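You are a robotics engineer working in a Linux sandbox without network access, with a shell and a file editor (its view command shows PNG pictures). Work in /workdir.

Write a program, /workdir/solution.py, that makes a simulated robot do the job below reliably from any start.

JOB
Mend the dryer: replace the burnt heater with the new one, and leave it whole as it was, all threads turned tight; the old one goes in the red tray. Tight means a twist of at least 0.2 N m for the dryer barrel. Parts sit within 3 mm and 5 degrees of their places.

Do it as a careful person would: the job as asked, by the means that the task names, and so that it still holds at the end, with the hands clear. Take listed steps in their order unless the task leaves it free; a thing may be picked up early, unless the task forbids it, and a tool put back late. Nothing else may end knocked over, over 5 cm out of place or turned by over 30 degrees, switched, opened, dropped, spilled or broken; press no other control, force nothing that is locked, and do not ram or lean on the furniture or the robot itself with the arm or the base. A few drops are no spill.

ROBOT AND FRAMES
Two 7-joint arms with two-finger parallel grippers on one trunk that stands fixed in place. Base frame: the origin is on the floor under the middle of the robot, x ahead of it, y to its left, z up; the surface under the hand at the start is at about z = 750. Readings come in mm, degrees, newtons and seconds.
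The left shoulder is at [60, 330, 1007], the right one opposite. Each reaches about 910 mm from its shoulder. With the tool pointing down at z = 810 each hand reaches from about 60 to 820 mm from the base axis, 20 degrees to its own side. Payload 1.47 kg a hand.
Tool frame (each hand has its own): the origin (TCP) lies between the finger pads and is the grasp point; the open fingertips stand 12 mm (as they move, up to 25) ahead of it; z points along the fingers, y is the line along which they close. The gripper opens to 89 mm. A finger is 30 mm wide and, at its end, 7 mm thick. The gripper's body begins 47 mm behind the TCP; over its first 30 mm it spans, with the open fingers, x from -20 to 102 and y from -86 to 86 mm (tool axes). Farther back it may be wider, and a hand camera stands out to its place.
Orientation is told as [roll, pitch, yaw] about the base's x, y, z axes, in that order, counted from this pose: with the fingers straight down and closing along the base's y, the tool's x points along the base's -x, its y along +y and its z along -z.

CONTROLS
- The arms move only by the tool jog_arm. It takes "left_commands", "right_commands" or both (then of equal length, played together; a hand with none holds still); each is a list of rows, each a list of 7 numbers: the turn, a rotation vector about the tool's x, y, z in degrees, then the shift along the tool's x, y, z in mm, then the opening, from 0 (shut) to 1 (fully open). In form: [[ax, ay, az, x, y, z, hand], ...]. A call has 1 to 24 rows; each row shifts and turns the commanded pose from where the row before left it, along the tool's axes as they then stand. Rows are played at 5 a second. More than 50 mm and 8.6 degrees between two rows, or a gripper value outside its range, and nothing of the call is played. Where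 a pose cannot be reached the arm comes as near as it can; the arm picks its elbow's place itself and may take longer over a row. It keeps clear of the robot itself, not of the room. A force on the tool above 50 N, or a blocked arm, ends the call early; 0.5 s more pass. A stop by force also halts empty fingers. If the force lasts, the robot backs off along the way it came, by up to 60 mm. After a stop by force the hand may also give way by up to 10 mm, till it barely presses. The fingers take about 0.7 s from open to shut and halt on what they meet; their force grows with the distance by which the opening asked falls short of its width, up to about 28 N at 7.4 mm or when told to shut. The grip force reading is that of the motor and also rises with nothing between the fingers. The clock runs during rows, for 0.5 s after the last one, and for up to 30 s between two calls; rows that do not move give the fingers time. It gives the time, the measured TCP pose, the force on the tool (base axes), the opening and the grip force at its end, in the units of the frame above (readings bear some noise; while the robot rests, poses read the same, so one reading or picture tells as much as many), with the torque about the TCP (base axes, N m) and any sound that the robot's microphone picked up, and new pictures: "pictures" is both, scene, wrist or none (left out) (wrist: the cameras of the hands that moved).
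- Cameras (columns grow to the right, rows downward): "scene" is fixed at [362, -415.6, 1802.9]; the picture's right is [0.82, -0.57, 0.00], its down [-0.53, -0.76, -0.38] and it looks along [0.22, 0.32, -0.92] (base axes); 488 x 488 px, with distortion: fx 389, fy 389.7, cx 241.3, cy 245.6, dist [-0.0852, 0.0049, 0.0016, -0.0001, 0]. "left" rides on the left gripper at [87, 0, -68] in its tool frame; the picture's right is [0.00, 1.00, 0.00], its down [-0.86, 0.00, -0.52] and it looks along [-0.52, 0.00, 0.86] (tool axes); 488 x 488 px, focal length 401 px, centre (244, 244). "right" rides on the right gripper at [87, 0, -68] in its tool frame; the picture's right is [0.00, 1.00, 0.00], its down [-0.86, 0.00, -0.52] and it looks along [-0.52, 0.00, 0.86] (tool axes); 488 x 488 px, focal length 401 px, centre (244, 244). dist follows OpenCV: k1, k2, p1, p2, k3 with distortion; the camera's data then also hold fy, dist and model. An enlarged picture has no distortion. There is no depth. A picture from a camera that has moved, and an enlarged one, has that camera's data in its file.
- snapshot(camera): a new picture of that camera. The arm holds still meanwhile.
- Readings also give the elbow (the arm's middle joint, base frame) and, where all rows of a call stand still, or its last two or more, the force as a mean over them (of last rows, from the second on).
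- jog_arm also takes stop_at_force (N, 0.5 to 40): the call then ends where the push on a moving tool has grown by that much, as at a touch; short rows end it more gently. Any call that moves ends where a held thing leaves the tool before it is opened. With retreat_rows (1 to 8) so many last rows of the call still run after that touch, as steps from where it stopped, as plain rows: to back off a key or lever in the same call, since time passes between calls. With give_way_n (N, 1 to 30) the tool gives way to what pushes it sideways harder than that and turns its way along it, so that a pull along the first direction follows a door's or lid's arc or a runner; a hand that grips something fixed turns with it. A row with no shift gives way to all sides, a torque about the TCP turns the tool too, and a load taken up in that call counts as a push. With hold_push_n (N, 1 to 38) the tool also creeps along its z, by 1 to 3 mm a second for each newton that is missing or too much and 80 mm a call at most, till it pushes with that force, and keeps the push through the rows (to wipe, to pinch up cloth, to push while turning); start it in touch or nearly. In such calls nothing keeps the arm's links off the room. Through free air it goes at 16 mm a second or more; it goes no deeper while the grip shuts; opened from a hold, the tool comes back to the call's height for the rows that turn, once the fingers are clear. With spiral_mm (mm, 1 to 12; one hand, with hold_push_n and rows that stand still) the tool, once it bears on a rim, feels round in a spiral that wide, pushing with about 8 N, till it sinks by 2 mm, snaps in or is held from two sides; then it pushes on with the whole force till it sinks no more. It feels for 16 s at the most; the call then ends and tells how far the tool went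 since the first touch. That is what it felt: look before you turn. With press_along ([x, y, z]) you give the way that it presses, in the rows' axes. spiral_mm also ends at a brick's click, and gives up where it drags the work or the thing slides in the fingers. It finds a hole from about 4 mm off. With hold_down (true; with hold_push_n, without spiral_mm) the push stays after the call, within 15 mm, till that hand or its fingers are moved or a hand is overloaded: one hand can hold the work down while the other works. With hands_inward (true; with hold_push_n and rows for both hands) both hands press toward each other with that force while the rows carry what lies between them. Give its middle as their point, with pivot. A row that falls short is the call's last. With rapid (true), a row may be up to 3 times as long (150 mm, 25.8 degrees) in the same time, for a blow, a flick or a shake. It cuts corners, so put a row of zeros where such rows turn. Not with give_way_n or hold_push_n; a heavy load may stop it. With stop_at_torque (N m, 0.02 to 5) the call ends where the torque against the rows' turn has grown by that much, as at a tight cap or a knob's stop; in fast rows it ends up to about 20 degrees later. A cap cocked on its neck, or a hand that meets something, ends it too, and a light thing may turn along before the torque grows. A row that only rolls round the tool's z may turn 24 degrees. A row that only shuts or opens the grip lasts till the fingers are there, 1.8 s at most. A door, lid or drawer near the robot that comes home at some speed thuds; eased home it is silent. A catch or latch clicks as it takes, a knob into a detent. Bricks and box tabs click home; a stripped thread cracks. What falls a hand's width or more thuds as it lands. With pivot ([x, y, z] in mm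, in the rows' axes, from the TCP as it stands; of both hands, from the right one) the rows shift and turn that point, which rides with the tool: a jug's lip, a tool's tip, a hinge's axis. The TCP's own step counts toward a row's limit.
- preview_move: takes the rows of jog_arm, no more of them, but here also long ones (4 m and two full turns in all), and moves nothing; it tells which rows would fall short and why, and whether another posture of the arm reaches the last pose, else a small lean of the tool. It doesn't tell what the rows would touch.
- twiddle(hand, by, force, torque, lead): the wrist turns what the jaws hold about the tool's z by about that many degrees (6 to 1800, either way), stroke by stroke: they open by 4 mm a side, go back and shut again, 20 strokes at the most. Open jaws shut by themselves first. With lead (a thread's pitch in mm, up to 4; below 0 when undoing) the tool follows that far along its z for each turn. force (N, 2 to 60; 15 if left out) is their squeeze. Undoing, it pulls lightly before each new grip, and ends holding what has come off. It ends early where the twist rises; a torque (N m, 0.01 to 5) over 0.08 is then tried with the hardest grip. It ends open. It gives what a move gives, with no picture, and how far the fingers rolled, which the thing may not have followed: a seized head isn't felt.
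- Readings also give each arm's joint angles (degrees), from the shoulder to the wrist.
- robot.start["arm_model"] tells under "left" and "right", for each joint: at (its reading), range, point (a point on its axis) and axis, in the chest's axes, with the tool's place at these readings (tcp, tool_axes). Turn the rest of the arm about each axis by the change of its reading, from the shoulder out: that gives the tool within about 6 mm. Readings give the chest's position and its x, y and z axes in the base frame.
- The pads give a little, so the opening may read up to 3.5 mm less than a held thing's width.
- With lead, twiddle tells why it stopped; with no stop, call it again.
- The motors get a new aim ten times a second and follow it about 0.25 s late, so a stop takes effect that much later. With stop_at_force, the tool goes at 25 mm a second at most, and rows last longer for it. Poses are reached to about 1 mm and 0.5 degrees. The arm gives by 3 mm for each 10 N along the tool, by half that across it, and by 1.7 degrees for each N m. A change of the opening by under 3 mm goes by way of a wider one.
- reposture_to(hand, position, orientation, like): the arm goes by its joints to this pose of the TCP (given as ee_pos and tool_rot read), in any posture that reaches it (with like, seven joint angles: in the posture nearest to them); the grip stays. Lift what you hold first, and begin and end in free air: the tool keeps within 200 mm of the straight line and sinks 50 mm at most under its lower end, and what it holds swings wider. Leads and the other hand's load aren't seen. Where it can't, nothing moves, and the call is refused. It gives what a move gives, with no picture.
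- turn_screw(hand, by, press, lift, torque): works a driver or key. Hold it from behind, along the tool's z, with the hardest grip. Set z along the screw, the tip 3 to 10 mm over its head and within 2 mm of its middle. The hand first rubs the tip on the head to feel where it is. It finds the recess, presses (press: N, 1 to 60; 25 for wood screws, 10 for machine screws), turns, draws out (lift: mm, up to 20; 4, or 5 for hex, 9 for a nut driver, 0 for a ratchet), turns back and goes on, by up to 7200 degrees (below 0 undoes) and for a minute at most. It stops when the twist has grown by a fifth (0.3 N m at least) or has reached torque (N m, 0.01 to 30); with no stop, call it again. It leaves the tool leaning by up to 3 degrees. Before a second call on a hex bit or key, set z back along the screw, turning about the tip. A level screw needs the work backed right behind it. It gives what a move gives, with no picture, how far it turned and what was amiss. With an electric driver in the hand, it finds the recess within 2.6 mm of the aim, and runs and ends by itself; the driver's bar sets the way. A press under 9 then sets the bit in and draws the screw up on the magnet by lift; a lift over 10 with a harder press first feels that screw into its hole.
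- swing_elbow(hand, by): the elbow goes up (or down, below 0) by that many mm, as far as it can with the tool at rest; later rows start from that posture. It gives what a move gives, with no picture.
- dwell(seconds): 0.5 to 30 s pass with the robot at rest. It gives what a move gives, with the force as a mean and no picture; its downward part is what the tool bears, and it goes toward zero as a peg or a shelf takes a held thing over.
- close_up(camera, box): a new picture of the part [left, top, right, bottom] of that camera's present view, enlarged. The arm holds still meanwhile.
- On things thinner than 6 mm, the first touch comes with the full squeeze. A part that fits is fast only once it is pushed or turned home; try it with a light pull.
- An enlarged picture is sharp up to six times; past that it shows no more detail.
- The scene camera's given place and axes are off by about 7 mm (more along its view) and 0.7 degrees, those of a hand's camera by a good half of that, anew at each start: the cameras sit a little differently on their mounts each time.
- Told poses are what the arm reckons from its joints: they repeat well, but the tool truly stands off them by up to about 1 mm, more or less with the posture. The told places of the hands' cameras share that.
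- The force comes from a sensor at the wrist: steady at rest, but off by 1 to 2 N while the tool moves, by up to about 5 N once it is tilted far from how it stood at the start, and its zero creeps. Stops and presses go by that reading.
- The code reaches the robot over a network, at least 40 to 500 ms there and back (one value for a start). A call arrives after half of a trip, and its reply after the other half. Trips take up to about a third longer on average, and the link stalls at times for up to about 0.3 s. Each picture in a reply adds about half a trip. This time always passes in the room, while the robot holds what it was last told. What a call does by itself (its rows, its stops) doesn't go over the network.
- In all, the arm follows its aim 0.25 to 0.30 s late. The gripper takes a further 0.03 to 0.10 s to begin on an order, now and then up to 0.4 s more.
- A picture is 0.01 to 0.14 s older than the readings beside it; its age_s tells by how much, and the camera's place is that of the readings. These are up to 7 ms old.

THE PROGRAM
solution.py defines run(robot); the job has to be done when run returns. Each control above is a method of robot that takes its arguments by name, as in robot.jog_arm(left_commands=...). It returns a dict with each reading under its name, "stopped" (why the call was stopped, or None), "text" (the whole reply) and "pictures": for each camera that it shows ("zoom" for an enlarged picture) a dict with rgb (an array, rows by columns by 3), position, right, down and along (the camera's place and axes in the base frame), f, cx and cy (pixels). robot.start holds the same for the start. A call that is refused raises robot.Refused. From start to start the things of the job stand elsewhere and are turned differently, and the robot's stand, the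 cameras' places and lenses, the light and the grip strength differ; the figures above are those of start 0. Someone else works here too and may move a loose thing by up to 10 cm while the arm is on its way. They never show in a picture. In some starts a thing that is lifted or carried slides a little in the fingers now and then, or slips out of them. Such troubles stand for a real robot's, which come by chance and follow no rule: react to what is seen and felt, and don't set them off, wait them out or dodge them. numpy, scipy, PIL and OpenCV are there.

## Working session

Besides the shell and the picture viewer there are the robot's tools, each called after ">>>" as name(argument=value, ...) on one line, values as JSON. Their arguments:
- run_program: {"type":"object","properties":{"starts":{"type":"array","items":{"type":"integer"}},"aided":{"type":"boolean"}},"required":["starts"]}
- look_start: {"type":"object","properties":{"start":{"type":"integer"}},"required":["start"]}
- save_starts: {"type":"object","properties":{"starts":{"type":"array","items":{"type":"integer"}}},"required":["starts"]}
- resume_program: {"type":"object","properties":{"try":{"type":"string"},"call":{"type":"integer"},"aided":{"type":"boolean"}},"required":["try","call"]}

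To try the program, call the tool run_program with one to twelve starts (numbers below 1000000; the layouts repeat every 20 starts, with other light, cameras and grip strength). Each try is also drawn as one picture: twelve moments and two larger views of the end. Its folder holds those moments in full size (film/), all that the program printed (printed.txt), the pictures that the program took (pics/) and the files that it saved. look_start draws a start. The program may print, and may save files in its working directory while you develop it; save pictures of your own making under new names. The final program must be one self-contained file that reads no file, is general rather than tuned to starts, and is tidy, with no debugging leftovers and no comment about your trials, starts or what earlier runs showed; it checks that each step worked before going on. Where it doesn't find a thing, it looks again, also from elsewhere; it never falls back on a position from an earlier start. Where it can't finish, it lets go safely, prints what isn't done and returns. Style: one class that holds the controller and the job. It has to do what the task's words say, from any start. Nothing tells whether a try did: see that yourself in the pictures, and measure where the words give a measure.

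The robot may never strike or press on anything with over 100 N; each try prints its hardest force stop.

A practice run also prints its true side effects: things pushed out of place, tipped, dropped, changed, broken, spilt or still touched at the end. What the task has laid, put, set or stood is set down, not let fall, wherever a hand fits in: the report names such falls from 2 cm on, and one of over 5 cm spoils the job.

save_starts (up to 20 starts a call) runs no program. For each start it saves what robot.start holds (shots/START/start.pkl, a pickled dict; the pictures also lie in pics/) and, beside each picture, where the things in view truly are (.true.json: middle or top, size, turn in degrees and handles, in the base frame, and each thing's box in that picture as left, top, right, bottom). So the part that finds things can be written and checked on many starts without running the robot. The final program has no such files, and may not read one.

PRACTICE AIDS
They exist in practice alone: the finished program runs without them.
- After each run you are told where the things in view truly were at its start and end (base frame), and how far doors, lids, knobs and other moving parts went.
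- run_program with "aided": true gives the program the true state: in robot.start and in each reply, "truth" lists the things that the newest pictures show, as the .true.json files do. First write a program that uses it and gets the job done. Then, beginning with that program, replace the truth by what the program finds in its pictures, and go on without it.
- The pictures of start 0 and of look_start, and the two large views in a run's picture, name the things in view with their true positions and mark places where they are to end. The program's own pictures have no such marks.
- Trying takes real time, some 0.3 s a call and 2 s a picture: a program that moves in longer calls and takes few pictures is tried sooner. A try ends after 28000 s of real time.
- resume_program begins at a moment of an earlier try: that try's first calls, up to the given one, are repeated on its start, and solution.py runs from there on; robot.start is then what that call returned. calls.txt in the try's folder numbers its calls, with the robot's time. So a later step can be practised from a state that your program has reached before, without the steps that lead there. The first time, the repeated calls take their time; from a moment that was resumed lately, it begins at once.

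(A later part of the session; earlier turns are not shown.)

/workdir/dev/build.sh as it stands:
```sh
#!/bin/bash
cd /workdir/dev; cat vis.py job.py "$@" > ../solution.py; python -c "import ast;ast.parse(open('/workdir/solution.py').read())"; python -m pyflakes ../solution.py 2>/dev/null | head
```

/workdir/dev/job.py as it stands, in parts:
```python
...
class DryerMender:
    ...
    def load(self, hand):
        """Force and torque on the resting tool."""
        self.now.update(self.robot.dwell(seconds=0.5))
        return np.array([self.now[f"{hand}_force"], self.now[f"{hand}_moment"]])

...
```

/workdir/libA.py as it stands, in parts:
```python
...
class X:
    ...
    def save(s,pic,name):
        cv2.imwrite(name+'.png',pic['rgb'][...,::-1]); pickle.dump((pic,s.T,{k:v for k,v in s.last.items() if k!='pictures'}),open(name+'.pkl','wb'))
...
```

```bash
cd /workdir/runs/027_start207; python - <<'E'
import json,numpy as np
np.set_printoptions(precision=1,suppress=True)
j0=json.load(open('pics/000_right.json'))
for n in (244,247,249,256,259,262,265,272,280,287,297,306,315,323,332,339,349,356,363,400,407,410,413,416,423,433,491):
    j=json.load(open(f'pics/{n:03d}_zoom.json'))
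    R=np.column_stack([j['right'],j['down'],j['along']])
    Rt=np.column_stack([[0,1,0],[-0.8563,0,-0.5165],[-0.5165,0,0.8563]])
    T=R@Rt.T
    p=np.array(j['position'])-T@np.array([87,0,-68])
    z=-T[:,2]
    print(n,p,np.degrees(z[:2]).round(2), round(np.degrees(np.arctan2(-T[1,0],-T[0,0])),1))
E
cd /workdir/dev; awk '/> put_on barrel/{f=1} f' ../runs/028_start207/log.txt | cut -c1-150 | sed -n 1,75p | grep -A40 "> fit_on"
```

```text
244 [531.7 -34.8 926.1] [-0.2 -0.3] -29.7
247 [531.6 -34.7 926.2] [-0.1  0.2] -30.2
249 [ 460.4 -284.6  909.5] [ 0.2 -0.2] -29.9
256 [ 460.3 -284.8  824.8] [-0.2 -0.1] -29.9
259 [ 460.  -285.2  856.3] [-0.3 -0. ] -29.9
262 [ 531.6  -35.9 1025.1] [-0.2 -0.4] -30.4
265 [530.9 -34.9 966.3] [-0.1  0.1] -30.4
272 [531.7 -35.2 891.9] [-0.1  0. ] -30.4
280 [531.  -35.5 892.1] [-0.   0.3] -30.4
287 [530.5 -36.6 889.5] [-0.1 -0. ] -29.8
297 [530.3 -37.  889.5] [-0.   0.2] -30.3
306 [528.  -37.2 889.7] [-0.3  0.2] -30.1
315 [529.5 -37.8 892.2] [-0.3  0.3] -30.5
323 [528.9 -38.3 892.1] [-0.3  0.1] -30.5
332 [528.3 -38.1 892.2] [-0.1  0.2] -30.0
339 [528.  -37.9 892.1] [-0.3  0.2] -30.5
349 [528.1 -37.8 892. ] [-0.4  0.1] -30.5
356 [527.7 -37.6 892. ] [-0.3  0.1] -30.0
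363 [528.1 -37.9 892.3] [-0.3  0.2] -30.4
400 [ 431.2 -481.3  908.1] [-0.2 -0.3] -30.0
407 [ 431.4 -480.5  825.9] [-0.1 -0.3] -30.0
410 [ 430.8 -481.2  856.5] [-0.  -0.3] -30.0
413 [ 527.7  -36.5 1024. ] [-0.4 -0.1] -30.0
416 [529.1 -37.7 967.7] [ 0.  -0.2] -30.5
423 [529.2 -37.7 892.9] [ 0.  -0.3] -30.5
433 [529.5 -36.6 886.3] [-0.1 -0.5] -30.5
491 [531.5 -35.3 964.7] [-0.2 -0.1] -29.8
  > fit_on right 810.00 call 224
   > carry_over right [72] 71.74 call 224
    .225 t414 r n20 527.9 -34.6 1025.8 | 0.3 -0.5 -30.4 F -0.3 -0.1 -0.4 M 0.03 -0.06 0.02 w 56.8 J7 -120  
    > check_grasp right call 225
     ~ find_held v63 barrel <528.5 -34.7 949.3 0.0 -0.1 -90.0> sup 0.83 err [0.4 0.2 0.3] ttilt 0 tyaw -89.0 1.0s
    < grasp <0.0 0.2 -76.2 -0.2 0.3 -59.6>
   < carry_over <529.9 -34.8 810.0 -0.0 -0.0 -90.4>
   .227 t418 r n14 529.6 -35.3 969.7 | 0.2 -0.4 -30.9 F -0.1 0.2 -0.1 M -0.02 -0.01 0.02 w 56.8 J7 -120  
   .228 t419 r n3 529.6 -35.3 967.6 | 0.3 -0.5 -30.9 F -0.3 -0.2 -0.1 M 0.03 -0.05 0.01 w 56.8 J7 -120  
   .229 t420 r n3 529.4 -34.3 966.3 | 0.1 0.0 -30.9 F -0.2 -0.3 -0.3 M 0.07 -0.04 -0.01 w 56.8 J7 -120  
   .230 t422 r n3 529.3 -35.3 967.1 | 0.3 -0.5 -30.9 F -0.5 0.0 -0.2 M 0.01 -0.1 0.0 w 56.8 J7 -120  
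   > check_grasp right call 230
    ~ find_held v64 barrel <530.0 -35.7 890.0 -0.1 -0.4 -90.5> sup 0.86 err [-0.2  0.4  0. ] ttilt 0 tyaw -90.0 1.1s
   < grasp <0.3 0.2 -77.1 -0.1 0.1 -59.5>
   .232 t424 r n3 529.5 -35.5 963.2 | 0.1 0.0 -30.4 F -0.4 0.1 -0.4 M -0.01 -0.09 0.01 w 56.8 J7 -121  
   .233 t425 r n3 528.8 -34.4 962.7 | 0.1 0.0 -30.9 F -0.3 0.0 0.0 M 0.0 -0.06 0.01 w 56.8 J7 -120  
   .234 t427 r n3 529.3 -35.4 963.0 | 0.1 0.0 -30.9 F -0.4 0.3 0.1 M -0.02 -0.05 0.01 w 56.8 J7 -121  
   .236 t433 r n24 529.0 -35.8 914.9 | 0.1 0.0 -30.9 F -0.2 0.1 -0.2 M 0.0 -0.05 0.01 w 56.8 J7 -121  
   .237 t437 r n17 529.0 -34.7 886.8 | 0.1 0.0 -30.8 F -0.5 0.6 0.2 M 0.11 -0.1 0.04 w 56.8 J7 -121 STOP stopped in row 17 (right hand): the force on 
   > check_grasp right call 238
    ~ find_held v65 barrel <529.6 -35.2 809.8 0.0 0.2 -90.3> sup 0.84 err [-0.2  0.7 -0.2] ttilt 0 tyaw -90.0 1.1s
   < grasp <0.4 0.2 -77.2 -0.2 0.1 -59.6>
  > tighten right call 239
   .241 t442 r n3 529.2 -35.2 886.7 | 0.2 0.0 -30.8 F -1.1 2.0 2.2 M 0.19 -0.1 0.04 w 56.8 J7 -122  
   .242 t444 r n9 529.2 -35.2 885.5 | 0.0 0.3 113.1 F -0.1 0.8 0.0 M 0.18 0.08 0.02 w 56.8 J7 82  
   .244 t447 r n3 529.3 -35.4 885.6 | 0.1 0.0 113.2 F -0.3 -0.1 0.1 M 0.02 -0.04 0.01 w 74.8 J7 82  
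   .245 t449 r n10 529.3 -35.5 885.7 | -0.2 -0.4 -30.0 F -0.1 -0.1 0.5 M 0.04 -0.02 0.01 w 74.8 J7 -121  
   .246 t451 r n3 530.5 -34.7 884.6 | 0.1 0.3 -30.2 F -0.6 0.2 0.5 M -0.01 -0.09 0.02 w 74.8 J7 -122  
   .247 t453 r n3 530.3 -35.5 885.0 | 0.2 0.3 -30.2 F -1.2 0.0 0.5 M -0.06 -0.14 0.01 w 56.8 J7 -122  
   .248 t454 r n3 530.5 -35.0 885.1 | 0.0 0.3 -30.2 F -1.6 -2.2 3.2 M -0.03 -0.01 0.01 w 56.8 J7 -122  
   .249 t457 r n9 530.0 -35.0 883.4 | 0.3 0.1 113.7 F -1.1 -1.1 0.6 M -0.17 -0.03 -0.02 w 56.8 J7 81  
   .251 t460 r n3 530.1 -34.6 883.7 | 0.0 -0.4 113.9 F -0.3 0.1 0.4 M 0.0 -0.06 0.01 w 74.8 J7 80  
   .252 t462 r n10 530.1 -34.5 883.6 | 0.1 0.1 -29.9 F 0.1 0.3 0.3 M -0.02 0.01 0.01 w 74.8 J7 -122  
   .253 t464 r n3 530.4 -35.0 883.5 | 0.0 0.1 -29.9 F -0.2 0.0 0.3 M 0.02 -0.03 0.0 w 74.8 J7 -122  
   .254 t466 r n3 530.2 -35.4 883.7 | 0.1 0.1 -29.9 F -0.6 -0.7 0.5 M 0.08 -0.09 0.01 w 56.0 J7 -122  
   .255 t467 r n3 530.2 -35.4 883.7 | 0.1 0.1 -29.9 F -0.9 -0.9 3.0 M 0.07 -0.05 0.0 w 56.0 J7 -122  
   .256 t469 r n9 529.4 -35.3 882.4 | -0.2 -0.1 113.7 F -0.2 0.2 0.5 M 0.01 -0.05 0.04 w 56.0 J7 82  
   .258 t472 r n3 529.6 -35.6 882.6 | -0.2 -0.1 113.8 F -0.1 -0.1 0.2 M 0.03 -0.02 0.01 w 75.6 J7 81  
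   .259 t475 r n10 529.7 -35.4 882.4 | 0.0 -0.1 -29.8 F -0.3 -0.3 0.3 M 0.07 -0.05 0.0 w 75.6 J7 -122  
   .260 t476 r n3 530.0 -34.1 882.8 | 0.0 -0.1 -30.1 F 0.1 -0.2 0.2 M 0.05 0.02 0.02 w 75.6 J7 -122  
   .261 t478 r n3 529.9 -34.5 883.0 | -0.1 0.4 -30.2 F -0.7 -0.9 0.6 M 0.09 -0.06 0.0 w 56.8 J7 -122  
```

```bash
cd /workdir/dev; cat > ledges.py <<'E'
import glob,re,sys,collections
H=collections.defaultdict(list); long=[]
for d in sorted(glob.glob('/workdir/runs/02[0-9]_start*')+glob.glob('/workdir/runs/03[0-9]_start*')):
    try: L=open(d+'/log.txt').read().split('\n')
    except: continue
    cur=None
    for l in L:
        s=l.strip()
        if s.startswith('> fit_on'): cur=[s.split()[3],0,d]; H[cur[0]].append(cur)
        if s.startswith('> feel_ledge') and cur: cur[1]+=1
for k,v in H.items():
    print(k,sorted(collections.Counter(c[1] for c in v).items()),[c[2].split('/')[-1] for c in v if c[1]>=4])
E
python ledges.py
```

```text
814.00 [(0, 69), (1, 5), (2, 2), (3, 1), (12, 2)] ['023_start92', '023_start92']
817.00 [(0, 61), (1, 7), (2, 1), (3, 1), (4, 1), (5, 1), (12, 1)] ['023_start81', '025_start801011', '026_start906209']
810.00 [(0, 37), (1, 12), (2, 10), (3, 7), (5, 2), (6, 2)] ['022_start901500', '022_start903717', '023_start86', '023_start91']
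```

```bash
cd /workdir/dev; for r in 023_start86 023_start91 022_start901500; do echo == $r; awk '/> fit_on right 810/{f=1} /> tighten/{f=0} f' ../runs/$r/log.txt | grep "STOP\|find_held\|feel_ledge \[\|< carry_over\| n1 " | cut -c1-135 | sed 's/STOP.*/STOP/' ; done
```

```text
== 023_start86
    ~ find_held v57 barrel <479.6 64.5 949.1 -0.0 0.1 -89.5> sup 0.89 err [-0.3 -0.5  1.1] ttilt 0 tyaw -90.0 0.7s
  < carry_over <480.6 64.7 810.0 0.0 -0.0 -89.7>
   ~ find_held v58 barrel <480.4 64.9 890.2 -0.0 0.3 -89.4> sup 0.90 err [-0.3 -0.1  0.2] ttilt 0 tyaw -90.0 0.7s
  .213 t415 r n24 481.7 64.9 948.3 | 0.2 -0.7 -30.4 F -0.3 0.3 0.1 M -0.08 -0.02 -0.01 w 56.8 J7 -110 STOP
   ~ find_held v59 barrel <481.5 65.4 872.5 0.1 -0.1 -89.9> sup 0.90 err [0.5 0.4 0.5] ttilt 0 tyaw -90.0 0.8s
  < feel_ledge [-0.9 -0.4  0. ]
  .220 t424 r n24 482.0 65.1 948.4 | 0.2 -0.7 -30.4 F -0.5 0.2 0.3 M -0.09 -0.05 0.0 w 56.8 J7 -110 STOP
   ~ find_held v60 barrel <481.7 65.5 872.5 0.1 -0.1 -89.9> sup 0.89 err [-0.4  0.4  0.5] ttilt 0 tyaw -90.0 0.8s
  < feel_ledge [-0.9 -0.3  0. ]
  .227 t432 r n24 481.7 65.0 948.2 | 0.3 -0.7 -29.9 F -0.5 0.4 0.1 M -0.08 -0.07 -0.01 w 56.8 J7 -111 STOP
   ~ find_held v61 barrel <481.6 65.4 872.5 0.2 -0.0 -89.4> sup 0.90 err [-0.5  0.3  0.5] ttilt 0 tyaw -90.0 0.8s
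  < feel_ledge [-0.9 -0.3  0. ]
  .235 t447 r n11 481.4 64.8 892.9 | 0.2 -0.7 -29.9 F -0.2 0.1 -0.1 M -0.09 0.02 0.0 w 56.8 J7 -111 STOP
   ~ find_held v62 barrel <481.5 64.8 816.6 -0.1 -0.3 -89.4> sup 0.81 err [ 0.3 -0.1 -0.4] ttilt 0 tyaw -90.0 0.7s
  < feel_ledge [-1.  -0.2  0. ]
  .242 t456 r n7 481.9 63.8 893.0 | 0.1 -0.5 -30.4 F -0.6 0.2 0.1 M -0.06 -0.05 0.0 w 56.8 J7 -111 STOP
   ~ find_held v63 barrel <481.6 63.7 816.7 -0.1 -0.1 -89.9> sup 0.81 err [-0.5 -0.2 -0.3] ttilt 0 tyaw -90.0 0.7s
  < feel_ledge [-1.  0.  0.]
  .251 t468 r n8 479.9 64.1 886.4 | 0.1 -0.5 -30.4 F -1.0 -0.3 0.3 M -0.02 -0.01 -0.01 w 56.8 J7 -110 STOP
   ~ find_held v64 barrel <480.0 64.1 809.6 -0.0 0.0 -89.9> sup 0.84 err [-0.   0.1 -0.4] ttilt 0 tyaw -90.0 0.9s
== 023_start91
    ~ find_held v64 barrel <482.3 15.9 950.1 0.1 0.2 -89.9> sup 0.87 err [ 0.4 -0.2  1.1] ttilt 0 tyaw -90.0 0.8s
  < carry_over <481.5 15.3 810.0 -0.0 -0.0 -90.0>
   ~ find_held v65 barrel <482.2 15.3 890.4 -0.2 0.1 -89.9> sup 0.84 err [0.2 0.5 0.4] ttilt 0 tyaw -90.0 0.8s
  .244 t435 r n17 481.5 15.9 892.9 | 0.5 -0.4 -30.0 F 0.5 -0.2 0.3 M -0.01 0.12 0.02 w 56.8 J7 -115 STOP
   ~ find_held v66 barrel <482.3 16.2 816.6 0.1 -0.4 -89.9> sup 0.76 err [-0.1  0.1 -0.4] ttilt 0 tyaw -90.0 0.8s
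  < feel_ledge [-1.  -0.3  0. ]
  .251 t444 r n7 482.2 15.9 890.0 | 0.0 -0.1 -30.0 F 0.3 -0.1 0.5 M -0.02 0.13 0.01 w 56.8 J7 -115 STOP
   ~ find_held v67 barrel <482.1 15.8 813.4 -0.1 0.1 -89.9> sup 0.81 err [ 0.2 -0.1 -0.6] ttilt 0 tyaw -90.0 0.8s
  < feel_ledge [-0.7 -0.7  0. ]
  .258 t452 r n6 481.6 15.8 890.0 | 0.2 -0.3 -30.5 F 0.3 -0.2 0.2 M -0.02 0.12 0.02 w 56.8 J7 -114 STOP
   ~ find_held v68 barrel <482.1 15.8 813.7 -0.0 -0.1 -90.4> sup 0.79 err [-0.  -0.2 -0.3] ttilt 0 tyaw -90.0 0.8s
  < feel_ledge [-0.7 -0.7  0. ]
  .267 t463 r n6 481.7 14.9 890.1 | 0.2 -0.2 -30.0 F 0.3 0.0 0.2 M 0.03 0.13 0.02 w 56.8 J7 -115 STOP
   ~ find_held v69 barrel <482.2 15.0 813.7 0.0 -0.1 -89.9> sup 0.80 err [ 0.1  0.  -0.3] ttilt 0 tyaw -90.0 0.9s
  < feel_ledge [-1.  -0.2  0. ]
  .274 t471 r n6 481.6 14.9 890.1 | 0.1 -0.5 -30.2 F 0.1 -0.1 0.3 M 0.03 0.14 0.02 w 56.8 J7 -114 STOP
   ~ find_held v70 barrel <482.3 14.7 813.8 -0.2 -0.2 -90.0> sup 0.77 err [ 0.1 -0.1 -0.2] ttilt 0 tyaw -90.0 0.9s
  < feel_ledge [-1.  -0.2  0. ]
  .281 t480 r n6 481.5 14.6 887.9 | -0.2 0.3 -30.2 F 0.0 -0.3 -0.6 M 0.02 0.16 0.02 w 56.8 J7 -115 STOP
   ~ find_held v71 barrel <481.7 15.4 812.8 0.1 0.2 -90.0> sup 0.82 err [ 0.9  0.3 -0.2] ttilt 0 tyaw -90.0 1.0s
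  < feel_ledge [-0.4 -0.9  0. ]
  .291 t492 r n5 481.0 14.5 886.0 | 0.1 -0.3 -30.2 F 0.5 -0.4 -0.3 M 0.11 0.1 0.02 w 56.8 J7 -114 STOP
   ~ find_held v72 barrel <481.3 14.5 809.9 -0.1 -0.0 -89.9> sup 0.81 err [ 0.3 -0.4 -0.1] ttilt 0 tyaw -90.0 1.0s
== 022_start901500
    ~ find_held v89 barrel <481.9 17.1 949.4 0.2 -0.1 79.7> sup 0.86 err [-0.2  0.9  0.4] ttilt 0 tyaw -167.0 0.9s
  < carry_over <481.4 16.3 810.0 -0.0 -0.0 80.2>
   ~ find_held v90 barrel <481.7 16.7 890.2 0.3 -0.1 80.2> sup 0.84 err [-0.4  0.5  0.2] ttilt 0 tyaw -166.0 0.8s
  .295 t576 r n24 481.6 17.2 947.3 | -0.6 -0.4 -29.7 F 0.3 -0.3 -0.8 M 0.04 0.03 0.0 w 56.8 J7 -114 STOP
   ~ find_held v91 barrel <481.3 16.7 871.1 -0.1 0.8 80.2> sup 0.88 err [-0.1  0.8 -0.9] ttilt 1 tyaw -166.0 0.8s
  < feel_ledge [0. 0. 0.]
  .307 t590 r n24 481.0 17.7 947.9 | 0.0 -1.2 -29.7 F 0.1 -0.2 0.0 M 0.03 0.0 0.01 w 56.8 J7 -113 STOP
   ~ find_held v92 barrel <481.7 17.5 871.4 0.0 -0.1 80.1> sup 0.90 err [-0.4  0.5 -0.6] ttilt 0 tyaw -166.0 0.8s
  < feel_ledge [-0.7 -0.7  0. ]
  .315 t600 r n24 481.5 17.7 948.0 | -0.1 -1.2 -29.7 F 0.4 -0.2 0.3 M 0.02 0.02 0.0 w 56.8 J7 -113 STOP
   ~ find_held v93 barrel <481.9 17.5 871.3 0.1 0.2 80.1> sup 0.90 err [ 0.   0.5 -0.7] ttilt 0 tyaw -166.0 0.9s
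  < feel_ledge [-0.7 -0.7  0. ]
  .323 t615 r n11 481.9 16.9 892.7 | -0.1 -1.3 -29.5 F -0.1 -0.3 -0.1 M 0.0 0.05 0.02 w 56.8 J7 -114 STOP
   ~ find_held v94 barrel <482.7 16.6 816.0 0.1 0.3 80.3> sup 0.73 err [-0.   0.5 -1. ] ttilt 0 tyaw -166.0 0.8s
  < feel_ledge [-0.8 -0.6  0. ]
  .330 t623 r n7 481.8 16.7 892.8 | 0.2 -1.7 -29.5 F -0.1 -0.7 0.0 M 0.04 0.07 0.02 w 56.8 J7 -113 STOP
   ~ find_held v95 barrel <482.7 16.4 816.0 0.2 0.0 80.2> sup 0.75 err [-0.3  0.3 -1. ] ttilt 0 tyaw -166.0 0.8s
  < feel_ledge [-0.8 -0.6  0. ]
  .337 t632 r n7 480.5 16.6 886.3 | -0.2 -1.9 -29.5 F -0.2 -0.6 -3.6 M 0.1 0.0 0.0 w 56.8 J7 -113 STOP
   ~ find_held v96 barrel <481.3 16.4 812.0 0.4 1.0 80.2> sup 0.77 err [ 0.1  1.1 -1. ] ttilt 1 tyaw -166.0 0.8s
  < feel_ledge [-0.6 -0.8  0. ]
  .346 t643 r n5 479.5 16.9 886.1 | 0.1 -2.9 -29.5 F 0.2 -0.6 -0.1 M 0.06 0.03 0.02 w 56.8 J7 -112 STOP
   ~ find_held v97 barrel <481.0 16.5 809.5 -0.0 -0.0 80.2> sup 0.77 err [ 0.   0.5 -0.5] ttilt 0 tyaw -166.0 0.8s
```

```bash
cd /workdir/dev; cat > mover.py <<'E'
import glob,re,numpy as np
n=0
for d in sorted(glob.glob('/workdir/runs/0[012][0-9]_start*')):
    st=int(d.split('start')[1])
    try: L=open(d+'/log.txt').read().split('\n')
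    except: continue
    if not any('> inspect' in l for l in L): continue
    n+=1; fault=False; step=''; g=None
    for l in L:
        s=l.strip()
        if l.startswith('> '): step=s[2:34]
        if 'FAULT' in s or 'note_fallen' in s: fault=True
        if fault: break
        m=re.match(r'> locate (\S+) (.*) call',s)
        if m: g=None; first=True
        m=re.match(r'> inspect \S+ (.*?) <(\S+) (\S+) (\S+)',s)
        if m and g is None: g=(m[1],np.array(m.groups()[1:],float))
        m=re.match(r'< locate (.*?) <(\S+) (\S+) (\S+)',s)
        if m and g is not None:
            p=np.array(m.groups()[1:],float)
            if np.linalg.norm((p-g[1])[:2])>8: print(d.split('/')[-1],step,m[1],g[1],p,round(np.linalg.norm((p-g[1])[:2])))
print(n)
E
python mover.py
```

```text
017_start1 discard_burnt_heater right call  burnt heater [ 547.6 -334.2  755.7] [ 544.3 -304.4  755.5] 30
017_start46 fit_new_heater left call 130 new heater [588.  245.4 757.5] [557.1 250.8 757.3] 31
020_start62 fit_new_heater left call 136 new heater [420.3  87.7 746.8] [378.   54.7 745.5] 54
020_start67 discard_burnt_heater right call  burnt heater [ 585.8 -286.7  754. ] [ 587.3 -317.3  755.6] 31
021_start69 discard_burnt_heater right call  burnt heater [ 657.6 -240.8  754. ] [ 648.6 -212.1  754.9] 30
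021_start72 fit_new_heater left call 134 new heater [543.6 476.1 753.1] [616.7 427.2 751.7] 88
021_start73 discard_burnt_heater right call  burnt heater [ 492.9 -297.2  754. ] [ 486.7 -327.3  755.1] 31
021_start76 fit_new_heater left call 134 new heater [710.6 256.5 746.7] [702.7 250.6 758.3] 10
023_start82 discard_burnt_heater right call  burnt heater [ 551.5 -297.7  754. ] [ 540.5 -269.9  754.8] 30
023_start90 fit_new_heater left call 118 new heater [503.2 146.3 751. ] [500.1 138.4 757.1] 8
023_start92 fit_new_heater left call 257 new heater [360.8 380.5 750. ] [368.4 310.8 751.3] 70
024_start94 fit_new_heater left call 123 new heater [571.  257.3 749.6] [522.6 336.6 745.5] 93
024_start96 discard_burnt_heater right call  burnt heater [ 682.8 -288.5  754. ] [ 676.1 -317.8  755.5] 30
025_start108 survey call 0 new heater [483.  75. 755.] [430.3 155.1 750.7] 96
026_start901805 survey call 0 new heater [572.9 175.1 750.4] [529.9  93.2 750.3] 93
026_start904619 survey call 0 new heater [629.7 323.  756.1] [714.  301.3 750.2] 87
116
```

```bash
cd /workdir/dev; ./build.sh; cmp ../solution.py solution_clean1.py && echo same
```

```text
same
```

>>> run_program(starts=[210,211,212,213,214,215,216,217,218,219])

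```text
start 210: the program ran to its end; ended at 576 s after 312 calls; force stops 0; side effects: none; picture: runs/029_start210/film.png
truly, at the start (base frame, mm): new heater middle [498.0, 132.0, 780.0], turned 111.0 degrees; front grille middle [480.0, -35.0, 874.0], turned -90.0 degrees; dryer barrel middle [480.0, -35.0, 849.0], turned -90.0 degrees; dryer nozzle middle [480.0, -35.0, 903.0], turned -90.0 degrees; burnt heater middle [480.0, -35.0, 838.0], turned -90.0 degrees; red tray top [557.0, -307.0, 754.0], turned -94.0 degrees; spare dryer body middle [480.0, -94.0, 793.0], turned -90.0 degrees; heater board middle [545.0, 190.0, 754.0], turned -101.0 degrees; dryer jig middle [480.0, -80.0, 775.0], turned -90.0 degrees
truly, at the end (base frame, mm): new heater middle [481.0, -34.0, 838.0], turned 88.0 degrees; front grille middle [482.0, -34.0, 874.0], turned -91.0 degrees; dryer barrel middle [481.0, -34.0, 849.0], turned -91.0 degrees; dryer nozzle middle [481.0, -34.0, 903.0], turned -91.0 degrees; burnt heater middle [558.0, -307.0, 778.0], turned -114.0 degrees; red tray top [557.0, -307.0, 754.0], turned -94.0 degrees; red tray middle [557.0, -307.0, 765.0], turned -94.0 degrees; mug middle [660.0, -545.0, 792.0], turned -125.0 degrees; heater board middle [545.0, 190.0, 754.0], turned -101.0 degrees; coaster middle [430.0, -720.0, 753.0], turned -78.0 degrees
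truly, parts that move: spray trigger turns from 0 (shut) to 20 (open) degrees: -0 at the start, -0 to -0 on the way, -0 at the end; kettle switch turns from 0 (shut) to 14 (open) degrees: 0 at the start, 0 to 0 on the way, 0 at the end; middle desk drawer slides from 0 (shut) to 350 (open) mm: 0 at the start, 0 to 0 on the way, 0 at the end; left desk drawer slides from 0 (shut) to 350 (open) mm: 0 at the start, 0 to 0 on the way, 0 at the end; kettle lid turns from 0 (shut) to 80 (open) degrees: -0 at the start, -0 to -0 on the way, -0 at the end
The dryer is mended, and its barrel is tightened with 0.91 N m.

start 211: the program ran to its end; ended at 668 s after 340 calls; force stops 0; side effects: none; picture: runs/029_start211/film.png
truly, at the start (base frame, mm): new heater middle [478.0, 173.0, 774.0], turned 120.0 degrees; front grille middle [480.0, 15.0, 874.0], turned -90.0 degrees; dryer barrel middle [480.0, 15.0, 849.0], turned -90.0 degrees; dryer nozzle middle [480.0, 15.0, 903.0], turned -90.0 degrees; burnt heater middle [480.0, 15.0, 838.0], turned -90.0 degrees; red tray top [533.0, -255.0, 754.0], turned -89.0 degrees; spare dryer body middle [480.0, -44.0, 793.0], turned -90.0 degrees; dryer jig middle [480.0, -30.0, 775.0], turned -90.0 degrees; heater board middle [547.0, 243.0, 754.0], turned -108.0 degrees; red tray middle [533.0, -255.0, 765.0], turned -89.0 degrees
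truly, at the end (base frame, mm): new heater middle [481.0, 16.0, 838.0], turned 90.0 degrees; front grille middle [481.0, 17.0, 874.0], turned -89.0 degrees; dryer barrel middle [481.0, 16.0, 849.0], turned -90.0 degrees; dryer nozzle middle [481.0, 16.0, 903.0], turned -90.0 degrees; burnt heater middle [533.0, -256.0, 778.0], turned 174.0 degrees; red tray top [533.0, -255.0, 754.0], turned -89.0 degrees; red tray middle [533.0, -255.0, 765.0], turned -89.0 degrees; heater board middle [547.0, 243.0, 754.0], turned -108.0 degrees; mug middle [660.0, -495.0, 792.0], turned -125.0 degrees; coaster middle [430.0, -670.0, 753.0], turned -78.0 degrees; teaspoon middle [555.0, -700.0, 757.0], turned 98.0 degrees
truly, parts that move: spray trigger turns from 0 (shut) to 20 (open) degrees: -0 at the start, -0 to -0 on the way, -0 at the end; kettle switch turns from 0 (shut) to 14 (open) degrees: 0 at the start, 0 to 0 on the way, 0 at the end; middle desk drawer slides from 0 (shut) to 350 (open) mm: 0 at the start, 0 to 0 on the way, 0 at the end; left desk drawer slides from 0 (shut) to 350 (open) mm: 0 at the start, 0 to 0 on the way, 0 at the end; kettle lid turns from 0 (shut) to 80 (open) degrees: -0 at the start, -0 to -0 on the way, -0 at the end
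The dryer is mended, and its barrel is tightened with 1.05 N m.

start 212: the program ran to its end; ended at 649 s after 321 calls; force stops 0; side effects: none; picture: runs/029_start212/film.png
truly, at the start (base frame, mm): new heater middle [535.0, 474.0, 774.0], turned -149.0 degrees; front grille middle [430.0, 115.0, 874.0], turned -90.0 degrees; dryer barrel middle [430.0, 115.0, 849.0], turned -90.0 degrees; dryer nozzle middle [430.0, 115.0, 903.0], turned -90.0 degrees; red tray top [503.0, -145.0, 754.0], turned -82.0 degrees; heater board middle [477.0, 307.0, 754.0], turned -68.0 degrees; spare dryer body middle [430.0, 56.0, 793.0], turned -90.0 degrees; dryer jig middle [430.0, 70.0, 775.0], turned -90.0 degrees; kettle lid middle [834.0, 335.0, 942.0], turned to -0.0 degrees (shut 0.0, open 80.0); kettle switch middle [828.0, 234.0, 947.0], turned to 0.0 degrees (shut 0.0, open 14.0); red cloth middle [682.0, 169.0, 761.0], its own corners [[625.0, 114.0, 756.0], [609.0, 126.0, 757.0], [744.0, 129.0, 759.0], [758.0, 136.0, 756.0]], 43% lying open; red tray middle [503.0, -145.0, 765.0], turned -82.0 degrees
truly, at the end (base frame, mm): new heater middle [431.0, 114.0, 838.0], turned -91.0 degrees; front grille middle [431.0, 114.0, 874.0], turned -91.0 degrees; dryer barrel middle [431.0, 114.0, 849.0], turned -89.0 degrees; dryer nozzle middle [431.0, 114.0, 903.0], turned -89.0 degrees; burnt heater middle [503.0, -144.0, 778.0], turned 119.0 degrees; red tray top [503.0, -145.0, 754.0], turned -82.0 degrees; heater board middle [477.0, 307.0, 754.0], turned -68.0 degrees; coaster middle [380.0, -570.0, 753.0], turned -78.0 degrees; mug middle [610.0, -395.0, 792.0], turned -125.0 degrees; teaspoon middle [505.0, -600.0, 757.0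], turned 98.0 degrees; teaspoon middle [550.0, -595.0, 757.0], turned 94.0 degrees; mug middle [650.0, -535.0, 792.0], turned -140.0 degrees; remote power button middle [391.0, -683.0, 769.0], slid to -0.0 (shut 0.0, open 2.0); remote mute button middle [416.0, -688.0, 769.0], slid to -0.0 (shut 0.0, open 2.0); remote number one button middle [388.0, -700.0, 769.0], slid to -0.0 (shut 0.0, open 2.0); remote number two button middle [400.0, -702.0, 769.0], slid to -0.0 (shut 0.0, open 2.0)
truly, parts that move: kettle lid turns from 0 (shut) to 80 (open) degrees: -0 at the start, -0 to -0 on the way, -0 at the end; kettle switch turns from 0 (shut) to 14 (open) degrees: 0 at the start, 0 to 0 on the way, 0 at the end; middle desk drawer slides from 0 (shut) to 350 (open) mm: 0 at the start, 0 to 0 on the way, 0 at the end; left desk drawer slides from 0 (shut) to 350 (open) mm: 0 at the start, 0 to 0 on the way, 0 at the end; hair dryer switch slides from 0 (shut) to 12 (open) mm: -0 at the start, -0 to -0 on the way, -0 at the end; top pedestal drawer slides from 0 (shut) to 350 (open) mm: 0 at the start, 0 to 0 on the way, 0 at the end; spray trigger turns from 0 (shut) to 20 (open) degrees: -0 at the start, -0 to -0 on the way, -0 at the end; remote power button slides from 0 (shut) to 2 (open) mm: -0 at the start, -0 to -0 on the way, -0 at the end
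The dryer is mended, and its barrel is tightened with 1.14 N m.

start 213: the program ran to its end; ended at 606 s after 313 calls; force stops 0; side effects: none; picture: runs/029_start213/film.png
truly, at the start (base frame, mm): new heater middle [574.0, 255.0, 774.0], turned 98.0 degrees; front grille middle [430.0, -35.0, 874.0], turned -90.0 degrees; dryer barrel middle [430.0, -35.0, 849.0], turned -90.0 degrees; dryer nozzle middle [430.0, -35.0, 903.0], turned -90.0 degrees; burnt heater middle [430.0, -35.0, 838.0], turned -90.0 degrees; red tray top [493.0, -296.0, 754.0], turned -89.0 degrees; spare dryer body middle [430.0, -94.0, 793.0], turned -90.0 degrees; dryer jig middle [430.0, -80.0, 775.0], turned -90.0 degrees; red tray middle [493.0, -296.0, 765.0], turned -89.0 degrees; heater board middle [423.0, 154.0, 754.0], turned -66.0 degrees; spray bottle middle [665.0, -86.0, 853.0], turned -165.0 degrees
truly, at the end (base frame, mm): new heater middle [431.0, -34.0, 838.0], turned 150.0 degrees; front grille middle [431.0, -34.0, 874.0], turned -91.0 degrees; dryer barrel middle [431.0, -34.0, 849.0], turned -91.0 degrees; dryer nozzle middle [431.0, -34.0, 903.0], turned -91.0 degrees; burnt heater middle [494.0, -297.0, 778.0], turned -50.0 degrees; red tray top [493.0, -296.0, 754.0], turned -89.0 degrees; red tray middle [493.0, -296.0, 765.0], turned -89.0 degrees; mug middle [610.0, -545.0, 792.0], turned -125.0 degrees; heater board middle [423.0, 154.0, 754.0], turned -66.0 degrees; coaster middle [380.0, -720.0, 753.0], turned -78.0 degrees
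truly, parts that move: kettle switch turns from 0 (shut) to 14 (open) degrees: 0 at the start, 0 to 0 on the way, 0 at the end; kettle lid turns from 0 (shut) to 80 (open) degrees: -0 at the start, -0 to -0 on the way, -0 at the end; spray trigger turns from 0 (shut) to 20 (open) degrees: -0 at the start, -0 to -0 on the way, -0 at the end; middle desk drawer slides from 0 (shut) to 350 (open) mm: 0 at the start, 0 to 0 on the way, 0 at the end; left desk drawer slides from 0 (shut) to 350 (open) mm: 0 at the start, 0 to 0 on the way, 0 at the end
The dryer is mended, and its barrel is tightened with 0.73 N m.

start 214: the program ran to its end; ended at 562 s after 310 calls; force stops 0; side effects: none; picture: runs/029_start214/film.png
truly, at the start (base frame, mm): new heater middle [565.0, 260.0, 778.0], turned -156.0 degrees; dryer barrel middle [580.0, -35.0, 849.0], turned -90.0 degrees; dryer nozzle middle [580.0, -35.0, 903.0], turned -90.0 degrees; red tray top [664.0, -291.0, 754.0], turned -79.0 degrees; spare dryer body middle [580.0, -94.0, 793.0], turned -90.0 degrees; dryer jig middle [580.0, -80.0, 775.0], turned -90.0 degrees; red tray middle [664.0, -291.0, 765.0], turned -79.0 degrees; spray trigger middle [836.0, -80.0, 917.0], turned to -0.0 degrees (shut 0.0, open 20.0)
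truly, at the end (base frame, mm): new heater middle [581.0, -35.0, 838.0], turned 149.0 degrees; front grille middle [581.0, -35.0, 874.0], turned -92.0 degrees; dryer barrel middle [581.0, -35.0, 849.0], turned -90.0 degrees; dryer nozzle middle [581.0, -35.0, 903.0], turned -90.0 degrees; burnt heater middle [663.0, -291.0, 778.0], turned -99.0 degrees; red tray top [664.0, -291.0, 754.0], turned -79.0 degrees; red tray middle [664.0, -291.0, 765.0], turned -79.0 degrees; heater board middle [640.0, 231.0, 754.0], turned -90.0 degrees
truly, parts that move: spray trigger turns from 0 (shut) to 20 (open) degrees: -0 at the start, -0 to -0 on the way, -0 at the end; kettle switch turns from 0 (shut) to 14 (open) degrees: 0 at the start, 0 to 0 on the way, 0 at the end; middle desk drawer slides from 0 (shut) to 350 (open) mm: 0 at the start, 0 to 0 on the way, 0 at the end; left desk drawer slides from 0 (shut) to 350 (open) mm: 0 at the start, 0 to 0 on the way, 0 at the end; kettle lid turns from 0 (shut) to 80 (open) degrees: -0 at the start, -0 to -0 on the way, -0 at the end
The dryer is mended, and its barrel is tightened with 0.75 N m.

start 215: the program ran to its end; ended at 725 s after 363 calls; force stops 0; side effects: none; picture: runs/029_start215/film.png
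truly, at the start (base frame, mm): new heater middle [445.0, 122.0, 774.0], turned -164.0 degrees; front grille middle [480.0, 15.0, 874.0], turned -90.0 degrees; dryer barrel middle [480.0, 15.0, 849.0], turned -90.0 degrees; dryer nozzle middle [480.0, 15.0, 903.0], turned -90.0 degrees; red tray top [562.0, -236.0, 754.0], turned -96.0 degrees; spare dryer body middle [480.0, -44.0, 793.0], turned -90.0 degrees; heater board middle [559.0, 228.0, 754.0], turned -88.0 degrees; dryer jig middle [480.0, -30.0, 775.0], turned -90.0 degrees; red tray middle [562.0, -236.0, 765.0], turned -96.0 degrees
truly, at the end (base frame, mm): new heater middle [481.0, 15.0, 838.0], turned -91.0 degrees; front grille middle [480.0, 15.0, 874.0], turned -91.0 degrees; dryer barrel middle [481.0, 15.0, 849.0], turned -92.0 degrees; dryer nozzle middle [481.0, 15.0, 903.0], turned -92.0 degrees; burnt heater middle [563.0, -235.0, 778.0], turned -54.0 degrees; red tray top [562.0, -236.0, 754.0], turned -96.0 degrees; mug middle [660.0, -495.0, 792.0], turned -125.0 degrees; red tray middle [562.0, -236.0, 765.0], turned -96.0 degrees; heater board middle [559.0, 228.0, 754.0], turned -88.0 degrees; coaster middle [430.0, -670.0, 753.0], turned -78.0 degrees; teaspoon middle [555.0, -700.0, 757.0], turned 98.0 degrees
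truly, parts that move: spray trigger turns from 0 (shut) to 20 (open) degrees: -0 at the start, -0 to -0 on the way, -0 at the end; kettle switch turns from 0 (shut) to 14 (open) degrees: 0 at the start, 0 to 0 on the way, 0 at the end; middle desk drawer slides from 0 (shut) to 350 (open) mm: 0 at the start, 0 to 0 on the way, 0 at the end; left desk drawer slides from 0 (shut) to 350 (open) mm: 0 at the start, 0 to 0 on the way, 0 at the end; kettle lid turns from 0 (shut) to 80 (open) degrees: -0 at the start, -0 to -0 on the way, -0 at the end
The dryer is mended, and its barrel is tightened with 0.65 N m.

start 216: the program ran to its end; ended at 576 s after 308 calls; force stops 0; side effects: none; picture: runs/029_start216/film.png
truly, at the start (base frame, mm): new heater middle [703.0, 251.0, 782.0], turned 33.0 degrees; dryer barrel middle [630.0, -35.0, 849.0], turned -90.0 degrees; dryer nozzle middle [630.0, -35.0, 903.0], turned -90.0 degrees; red tray top [684.0, -289.0, 754.0], turned -88.0 degrees; spare dryer body middle [630.0, -94.0, 793.0], turned -90.0 degrees; dryer jig middle [630.0, -80.0, 775.0], turned -90.0 degrees; red tray middle [684.0, -289.0, 765.0], turned -88.0 degrees
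truly, at the end (base frame, mm): new heater middle [631.0, -35.0, 838.0], turned 89.0 degrees; front grille middle [631.0, -35.0, 874.0], turned -91.0 degrees; dryer barrel middle [631.0, -36.0, 849.0], turned -91.0 degrees; dryer nozzle middle [631.0, -36.0, 903.0], turned -91.0 degrees; burnt heater middle [683.0, -289.0, 778.0], turned 114.0 degrees; red tray top [684.0, -289.0, 754.0], turned -88.0 degrees
truly, parts that move: spray trigger turns from 0 (shut) to 20 (open) degrees: -0 at the start, -0 to -0 on the way, -0 at the end; kettle switch turns from 0 (shut) to 14 (open) degrees: 0 at the start, 0 to 0 on the way, 0 at the end; middle desk drawer slides from 0 (shut) to 350 (open) mm: 0 at the start, 0 to 0 on the way, 0 at the end; left desk drawer slides from 0 (shut) to 350 (open) mm: 0 at the start, 0 to 0 on the way, 0 at the end; kettle lid turns from 0 (shut) to 80 (open) degrees: -0 at the start, -0 to -0 on the way, -0 at the end
The dryer is mended, and its barrel is tightened with 1.02 N m.

start 217: the program ran to its end; ended at 577 s after 310 calls; force stops 0; side effects: none; picture: runs/029_start217/film.png
truly, at the start (base frame, mm): new heater middle [698.0, 79.0, 774.0], turned 90.0 degrees; front grille middle [580.0, -35.0, 874.0], turned -90.0 degrees; dryer barrel middle [580.0, -35.0, 849.0], turned -90.0 degrees; dryer nozzle middle [580.0, -35.0, 903.0], turned -90.0 degrees; red tray top [654.0, -295.0, 754.0], turned -70.0 degrees; spare dryer body middle [580.0, -94.0, 793.0], turned -90.0 degrees; heater board middle [613.0, 189.0, 754.0], turned -74.0 degrees; dryer jig middle [580.0, -80.0, 775.0], turned -90.0 degrees; red tray middle [654.0, -295.0, 765.0], turned -70.0 degrees
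truly, at the end (base frame, mm): new heater middle [581.0, -34.0, 838.0], turned 89.0 degrees; front grille middle [582.0, -34.0, 874.0], turned -92.0 degrees; dryer barrel middle [581.0, -34.0, 849.0], turned -92.0 degrees; dryer nozzle middle [581.0, -34.0, 903.0], turned -92.0 degrees; burnt heater middle [654.0, -295.0, 778.0], turned -44.0 degrees; red tray top [654.0, -295.0, 754.0], turned -70.0 degrees; red tray middle [654.0, -295.0, 765.0], turned -70.0 degrees
truly, parts that move: spray trigger turns from 0 (shut) to 20 (open) degrees: -0 at the start, -0 to -0 on the way, -0 at the end; kettle switch turns from 0 (shut) to 14 (open) degrees: 0 at the start, 0 to 0 on the way, 0 at the end; middle desk drawer slides from 0 (shut) to 350 (open) mm: 0 at the start, 0 to 0 on the way, 0 at the end; kettle lid turns from 0 (shut) to 80 (open) degrees: -0 at the start, -0 to -0 on the way, -0 at the end; top pedestal drawer slides from 0 (shut) to 350 (open) mm: 0 at the start, 0 to 0 on the way, 0 at the end
The dryer is mended, and its barrel is tightened with 0.95 N m.

start 218: the program ran to its end; ended at 613 s after 309 calls; force stops 0; side effects: none; picture: runs/029_start218/film.png
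truly, at the start (base frame, mm): new heater middle [485.0, 277.0, 778.0], turned 30.0 degrees; front grille middle [430.0, -35.0, 874.0], turned -90.0 degrees; dryer barrel middle [430.0, -35.0, 849.0], turned -90.0 degrees; dryer nozzle middle [430.0, -35.0, 903.0], turned -90.0 degrees; red tray top [494.0, -306.0, 754.0], turned -95.0 degrees; heater board middle [453.0, 208.0, 754.0], turned -120.0 degrees; spare dryer body middle [430.0, -94.0, 793.0], turned -90.0 degrees; dryer jig middle [430.0, -80.0, 775.0], turned -90.0 degrees; red tray middle [494.0, -306.0, 765.0], turned -95.0 degrees; spray bottle middle [665.0, -86.0, 853.0], turned -165.0 degrees; red cloth middle [682.0, 19.0, 761.0], its own corners [[625.0, -36.0, 756.0], [609.0, -24.0, 757.0], [744.0, -21.0, 759.0], [758.0, -14.0, 756.0]], 43% lying open; kettle switch middle [828.0, 84.0, 947.0], turned to 0.0 degrees (shut 0.0, open 14.0); kettle lid middle [834.0, 185.0, 942.0], turned to -0.0 degrees (shut 0.0, open 80.0); tray middle [710.0, -17.0, 759.0], turned -93.0 degrees
truly, at the end (base frame, mm): new heater middle [431.0, -34.0, 838.0], turned 90.0 degrees; front grille middle [432.0, -34.0, 874.0], turned -90.0 degrees; dryer barrel middle [431.0, -34.0, 849.0], turned -91.0 degrees; dryer nozzle middle [431.0, -34.0, 903.0], turned -91.0 degrees; burnt heater middle [494.0, -304.0, 778.0], turned 108.0 degrees; red tray top [494.0, -306.0, 754.0], turned -95.0 degrees; red tray middle [494.0, -306.0, 765.0], turned -95.0 degrees; mug middle [610.0, -545.0, 792.0], turned -125.0 degrees; heater board middle [453.0, 208.0, 754.0], turned -120.0 degrees; coaster middle [380.0, -720.0, 753.0], turned -78.0 degrees
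truly, parts that move: kettle switch turns from 0 (shut) to 14 (open) degrees: 0 at the start, 0 to 0 on the way, 0 at the end; kettle lid turns from 0 (shut) to 80 (open) degrees: -0 at the start, -0 to -0 on the way, -0 at the end; spray trigger turns from 0 (shut) to 20 (open) degrees: -0 at the start, -0 to -0 on the way, -0 at the end; middle desk drawer slides from 0 (shut) to 350 (open) mm: 0 at the start, 0 to 0 on the way, 0 at the end; left desk drawer slides from 0 (shut) to 350 (open) mm: 0 at the start, 0 to 0 on the way, 0 at the end; top pedestal drawer slides from 0 (shut) to 350 (open) mm: 0 at the start, 0 to 0 on the way, 0 at the end
The dryer is mended, and its barrel is tightened with 1.04 N m.

start 219: the program ran to its end; ended at 588 s after 307 calls; force stops 0; side effects: none; picture: runs/029_start219/film.png
truly, at the start (base frame, mm): new heater middle [632.0, 329.0, 779.0], turned -136.0 degrees; front grille middle [530.0, 65.0, 874.0], turned -90.0 degrees; dryer barrel middle [530.0, 65.0, 849.0], turned -90.0 degrees; dryer nozzle middle [530.0, 65.0, 903.0], turned -90.0 degrees; red tray top [600.0, -202.0, 754.0], turned -89.0 degrees; spare dryer body middle [530.0, 6.0, 793.0], turned -90.0 degrees; dryer jig middle [530.0, 20.0, 775.0], turned -90.0 degrees; red tray middle [600.0, -202.0, 765.0], turned -89.0 degrees
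truly, at the end (base frame, mm): new heater middle [531.0, 65.0, 838.0], turned -91.0 degrees; front grille middle [532.0, 65.0, 874.0], turned -91.0 degrees; dryer barrel middle [531.0, 65.0, 849.0], turned -91.0 degrees; dryer nozzle middle [531.0, 65.0, 903.0], turned -91.0 degrees; burnt heater middle [600.0, -203.0, 778.0], turned 115.0 degrees; red tray top [600.0, -202.0, 754.0], turned -88.0 degrees; heater board middle [558.0, 292.0, 754.0], turned -121.0 degrees; coaster middle [480.0, -620.0, 753.0], turned -78.0 degrees; mug middle [710.0, -445.0, 792.0], turned -125.0 degrees; teaspoon middle [605.0, -650.0, 757.0], turned 98.0 degrees; red tray middle [600.0, -202.0, 765.0], turned -88.0 degrees
truly, parts that move: spray trigger turns from 0 (shut) to 20 (open) degrees: -0 at the start, -0 to -0 on the way, -0 at the end; kettle switch turns from 0 (shut) to 14 (open) degrees: 0 at the start, 0 to 0 on the way, 0 at the end; middle desk drawer slides from 0 (shut) to 350 (open) mm: 0 at the start, 0 to 0 on the way, 0 at the end; left desk drawer slides from 0 (shut) to 350 (open) mm: 0 at the start, 0 to 0 on the way, 0 at the end; kettle lid turns from 0 (shut) to 80 (open) degrees: -0 at the start, -0 to -0 on the way, -0 at the end
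The dryer is mended, and its barrel is tightened with 0.97 N m.
```

```bash
cd /workdir/runs; python - <<'E'
import glob,json,numpy as np
from PIL import Image, ImageDraw
ds=sorted(glob.glob('027_start2*')+glob.glob('029_start2*'))
Rt=np.column_stack([[0,1,0],[-0.8563,0,-0.5165],[-0.5165,0,0.8563]])
def hand(f):
    j=json.load(open(f[:-3]+'json')); T=np.column_stack([j['right'],j['down'],j['along']])@Rt.T
    return np.array(j['position'])-T@np.array([87,0,-68])
s=160; im=Image.new('RGB',(s*8,s*5))
for k,d in enumerate(ds):
    P=sorted(glob.glob(d+'/pics/*_zoom.png')); H=[hand(p) for p in P]; e=H[-1]
    sh=[p for p,h in zip(P,H) if np.linalg.norm(h[:2]-e[:2])<25 and abs(h[2]-927)<4][-1]
    for m,p in enumerate((sh,P[-1])):
        q=Image.open(p).resize((s,s)); ImageDraw.Draw(q).text((3,3),d[-3:],fill='yellow'); im.paste(q,(s*(2*(k%4)+m),s*(k//4)))
im.save('/workdir/v.png')
E
for s in 211 215; do echo $s; awk '{printf "%s%s", (substr($4,1,1)=="c"?" ["$1"]":""), substr($4,1,1)}' 029_start$s/calls.txt; echo; done; for d in 027_start2* 029_start2*; do echo -n "${d: -3}:$(grep -c reposture $d/calls.txt) "; done
```

```text
211
rrj [4]c [5]cj [7]cj [9]cjj [12]cjj [15]cjj [18]crj [21]cj [23]cjj [26]cjj [29]cjj [32]c [33]c [34]c [35]cj [37]cjrj [41]cj [43]cdjjjjj [50]cjjjjjjjjjjjjjjjjjjjjjjjjdj [77]cj [79]cjjd [83]cjjjj [88]cj [90]cjjjj [95]cjj [98]cj [100]cj [102]cj [104]cjj [107]cjjd [111]cjjjj [116]cj [118]cjjjjj [124]cjj [127]cj [129]cjjd [133]cjjjj [138]cj [140]cjrj [144]cj [146]cjj [149]cjj [152]cjj [155]cjjjj [160]cjj [163]cj [165]cjjjj [170]cjdjd [175]cjdjdjdjjjjd [187]cjjjj [192]cjrj [196]cj [198]cjjjj [203]cjj [206]cjj [209]cjjj [213]cjjdjjd [220]cjjjj [225]cj [227]cj [229]cjjjjjj [236]cjj [239]cj [241]cjjj [245]cjjdjjd [252]cjdjjjjjd [261]cjdjjjd [268]cjdjjjjjd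 [277]cdjjdjjjjjjdjjjjjjdjjjjjjdjjjjjjjdjdjdjdjdjdjdjdjdjdjdjdjjjj [337]crjr
215
rrj [4]c [5]cj [7]cj [9]cjj [12]cjj [15]cjj [18]crj [21]cj [23]cjj [26]cjj [29]cjj [32]c [33]c [34]c [35]cj [37]cjrj [41]cj [43]cdjjjjj [50]cjjjjjjjjjjjjjjjjjjjjjjjjdj [77]cj [79]cjjd [83]cjjjj [88]cj [90]cjjjj [95]cjj [98]cj [100]cj [102]cj [104]cj [106]cj [108]cjj [111]cjj [114]cjjd [118]cjjjjjj [125]cj [127]cjjjjj [133]cjj [136]cj [138]cjjd [142]cjjjj [147]cj [149]cjrj [153]cj [155]cjj [158]cjj [161]cjj [164]cj [166]c [167]c [168]c [169]c [170]cj [172]cjjjjjj [179]cjj [182]cjdjjrrj [190]c [191]c [192]c [193]c [194]cj [196]cj [198]cj [200]cjj [203]cjj [206]cjj [209]cjjjjjjj [217]cjj [220]cjj [223]cjjjj [228]cjdjd [233]cjjjj [238]cjrj [242]cj [244]cjjjjj [250]cjj [253]cjj [256]cjj [259]cjdjd [264]cjdjjjjd [272]cjjjj [277]cj [279]cj [281]cjjjj [286]cjj [289]cj [291]cjj [294]cjdjjd [300]cdjjdjjjjjjdjjjjjjdjjjjjjdjjjjjjjdjdjdjdjdjdjdjdjdjdjdjdjjjj [360]crjr
200:8 201:8 202:8 203:8 204:8 205:8 206:8 207:10 208:8 209:8 210:8 211:8 212:8 213:8 214:8 215:10 216:8 217:8 218:8 219:8 
```

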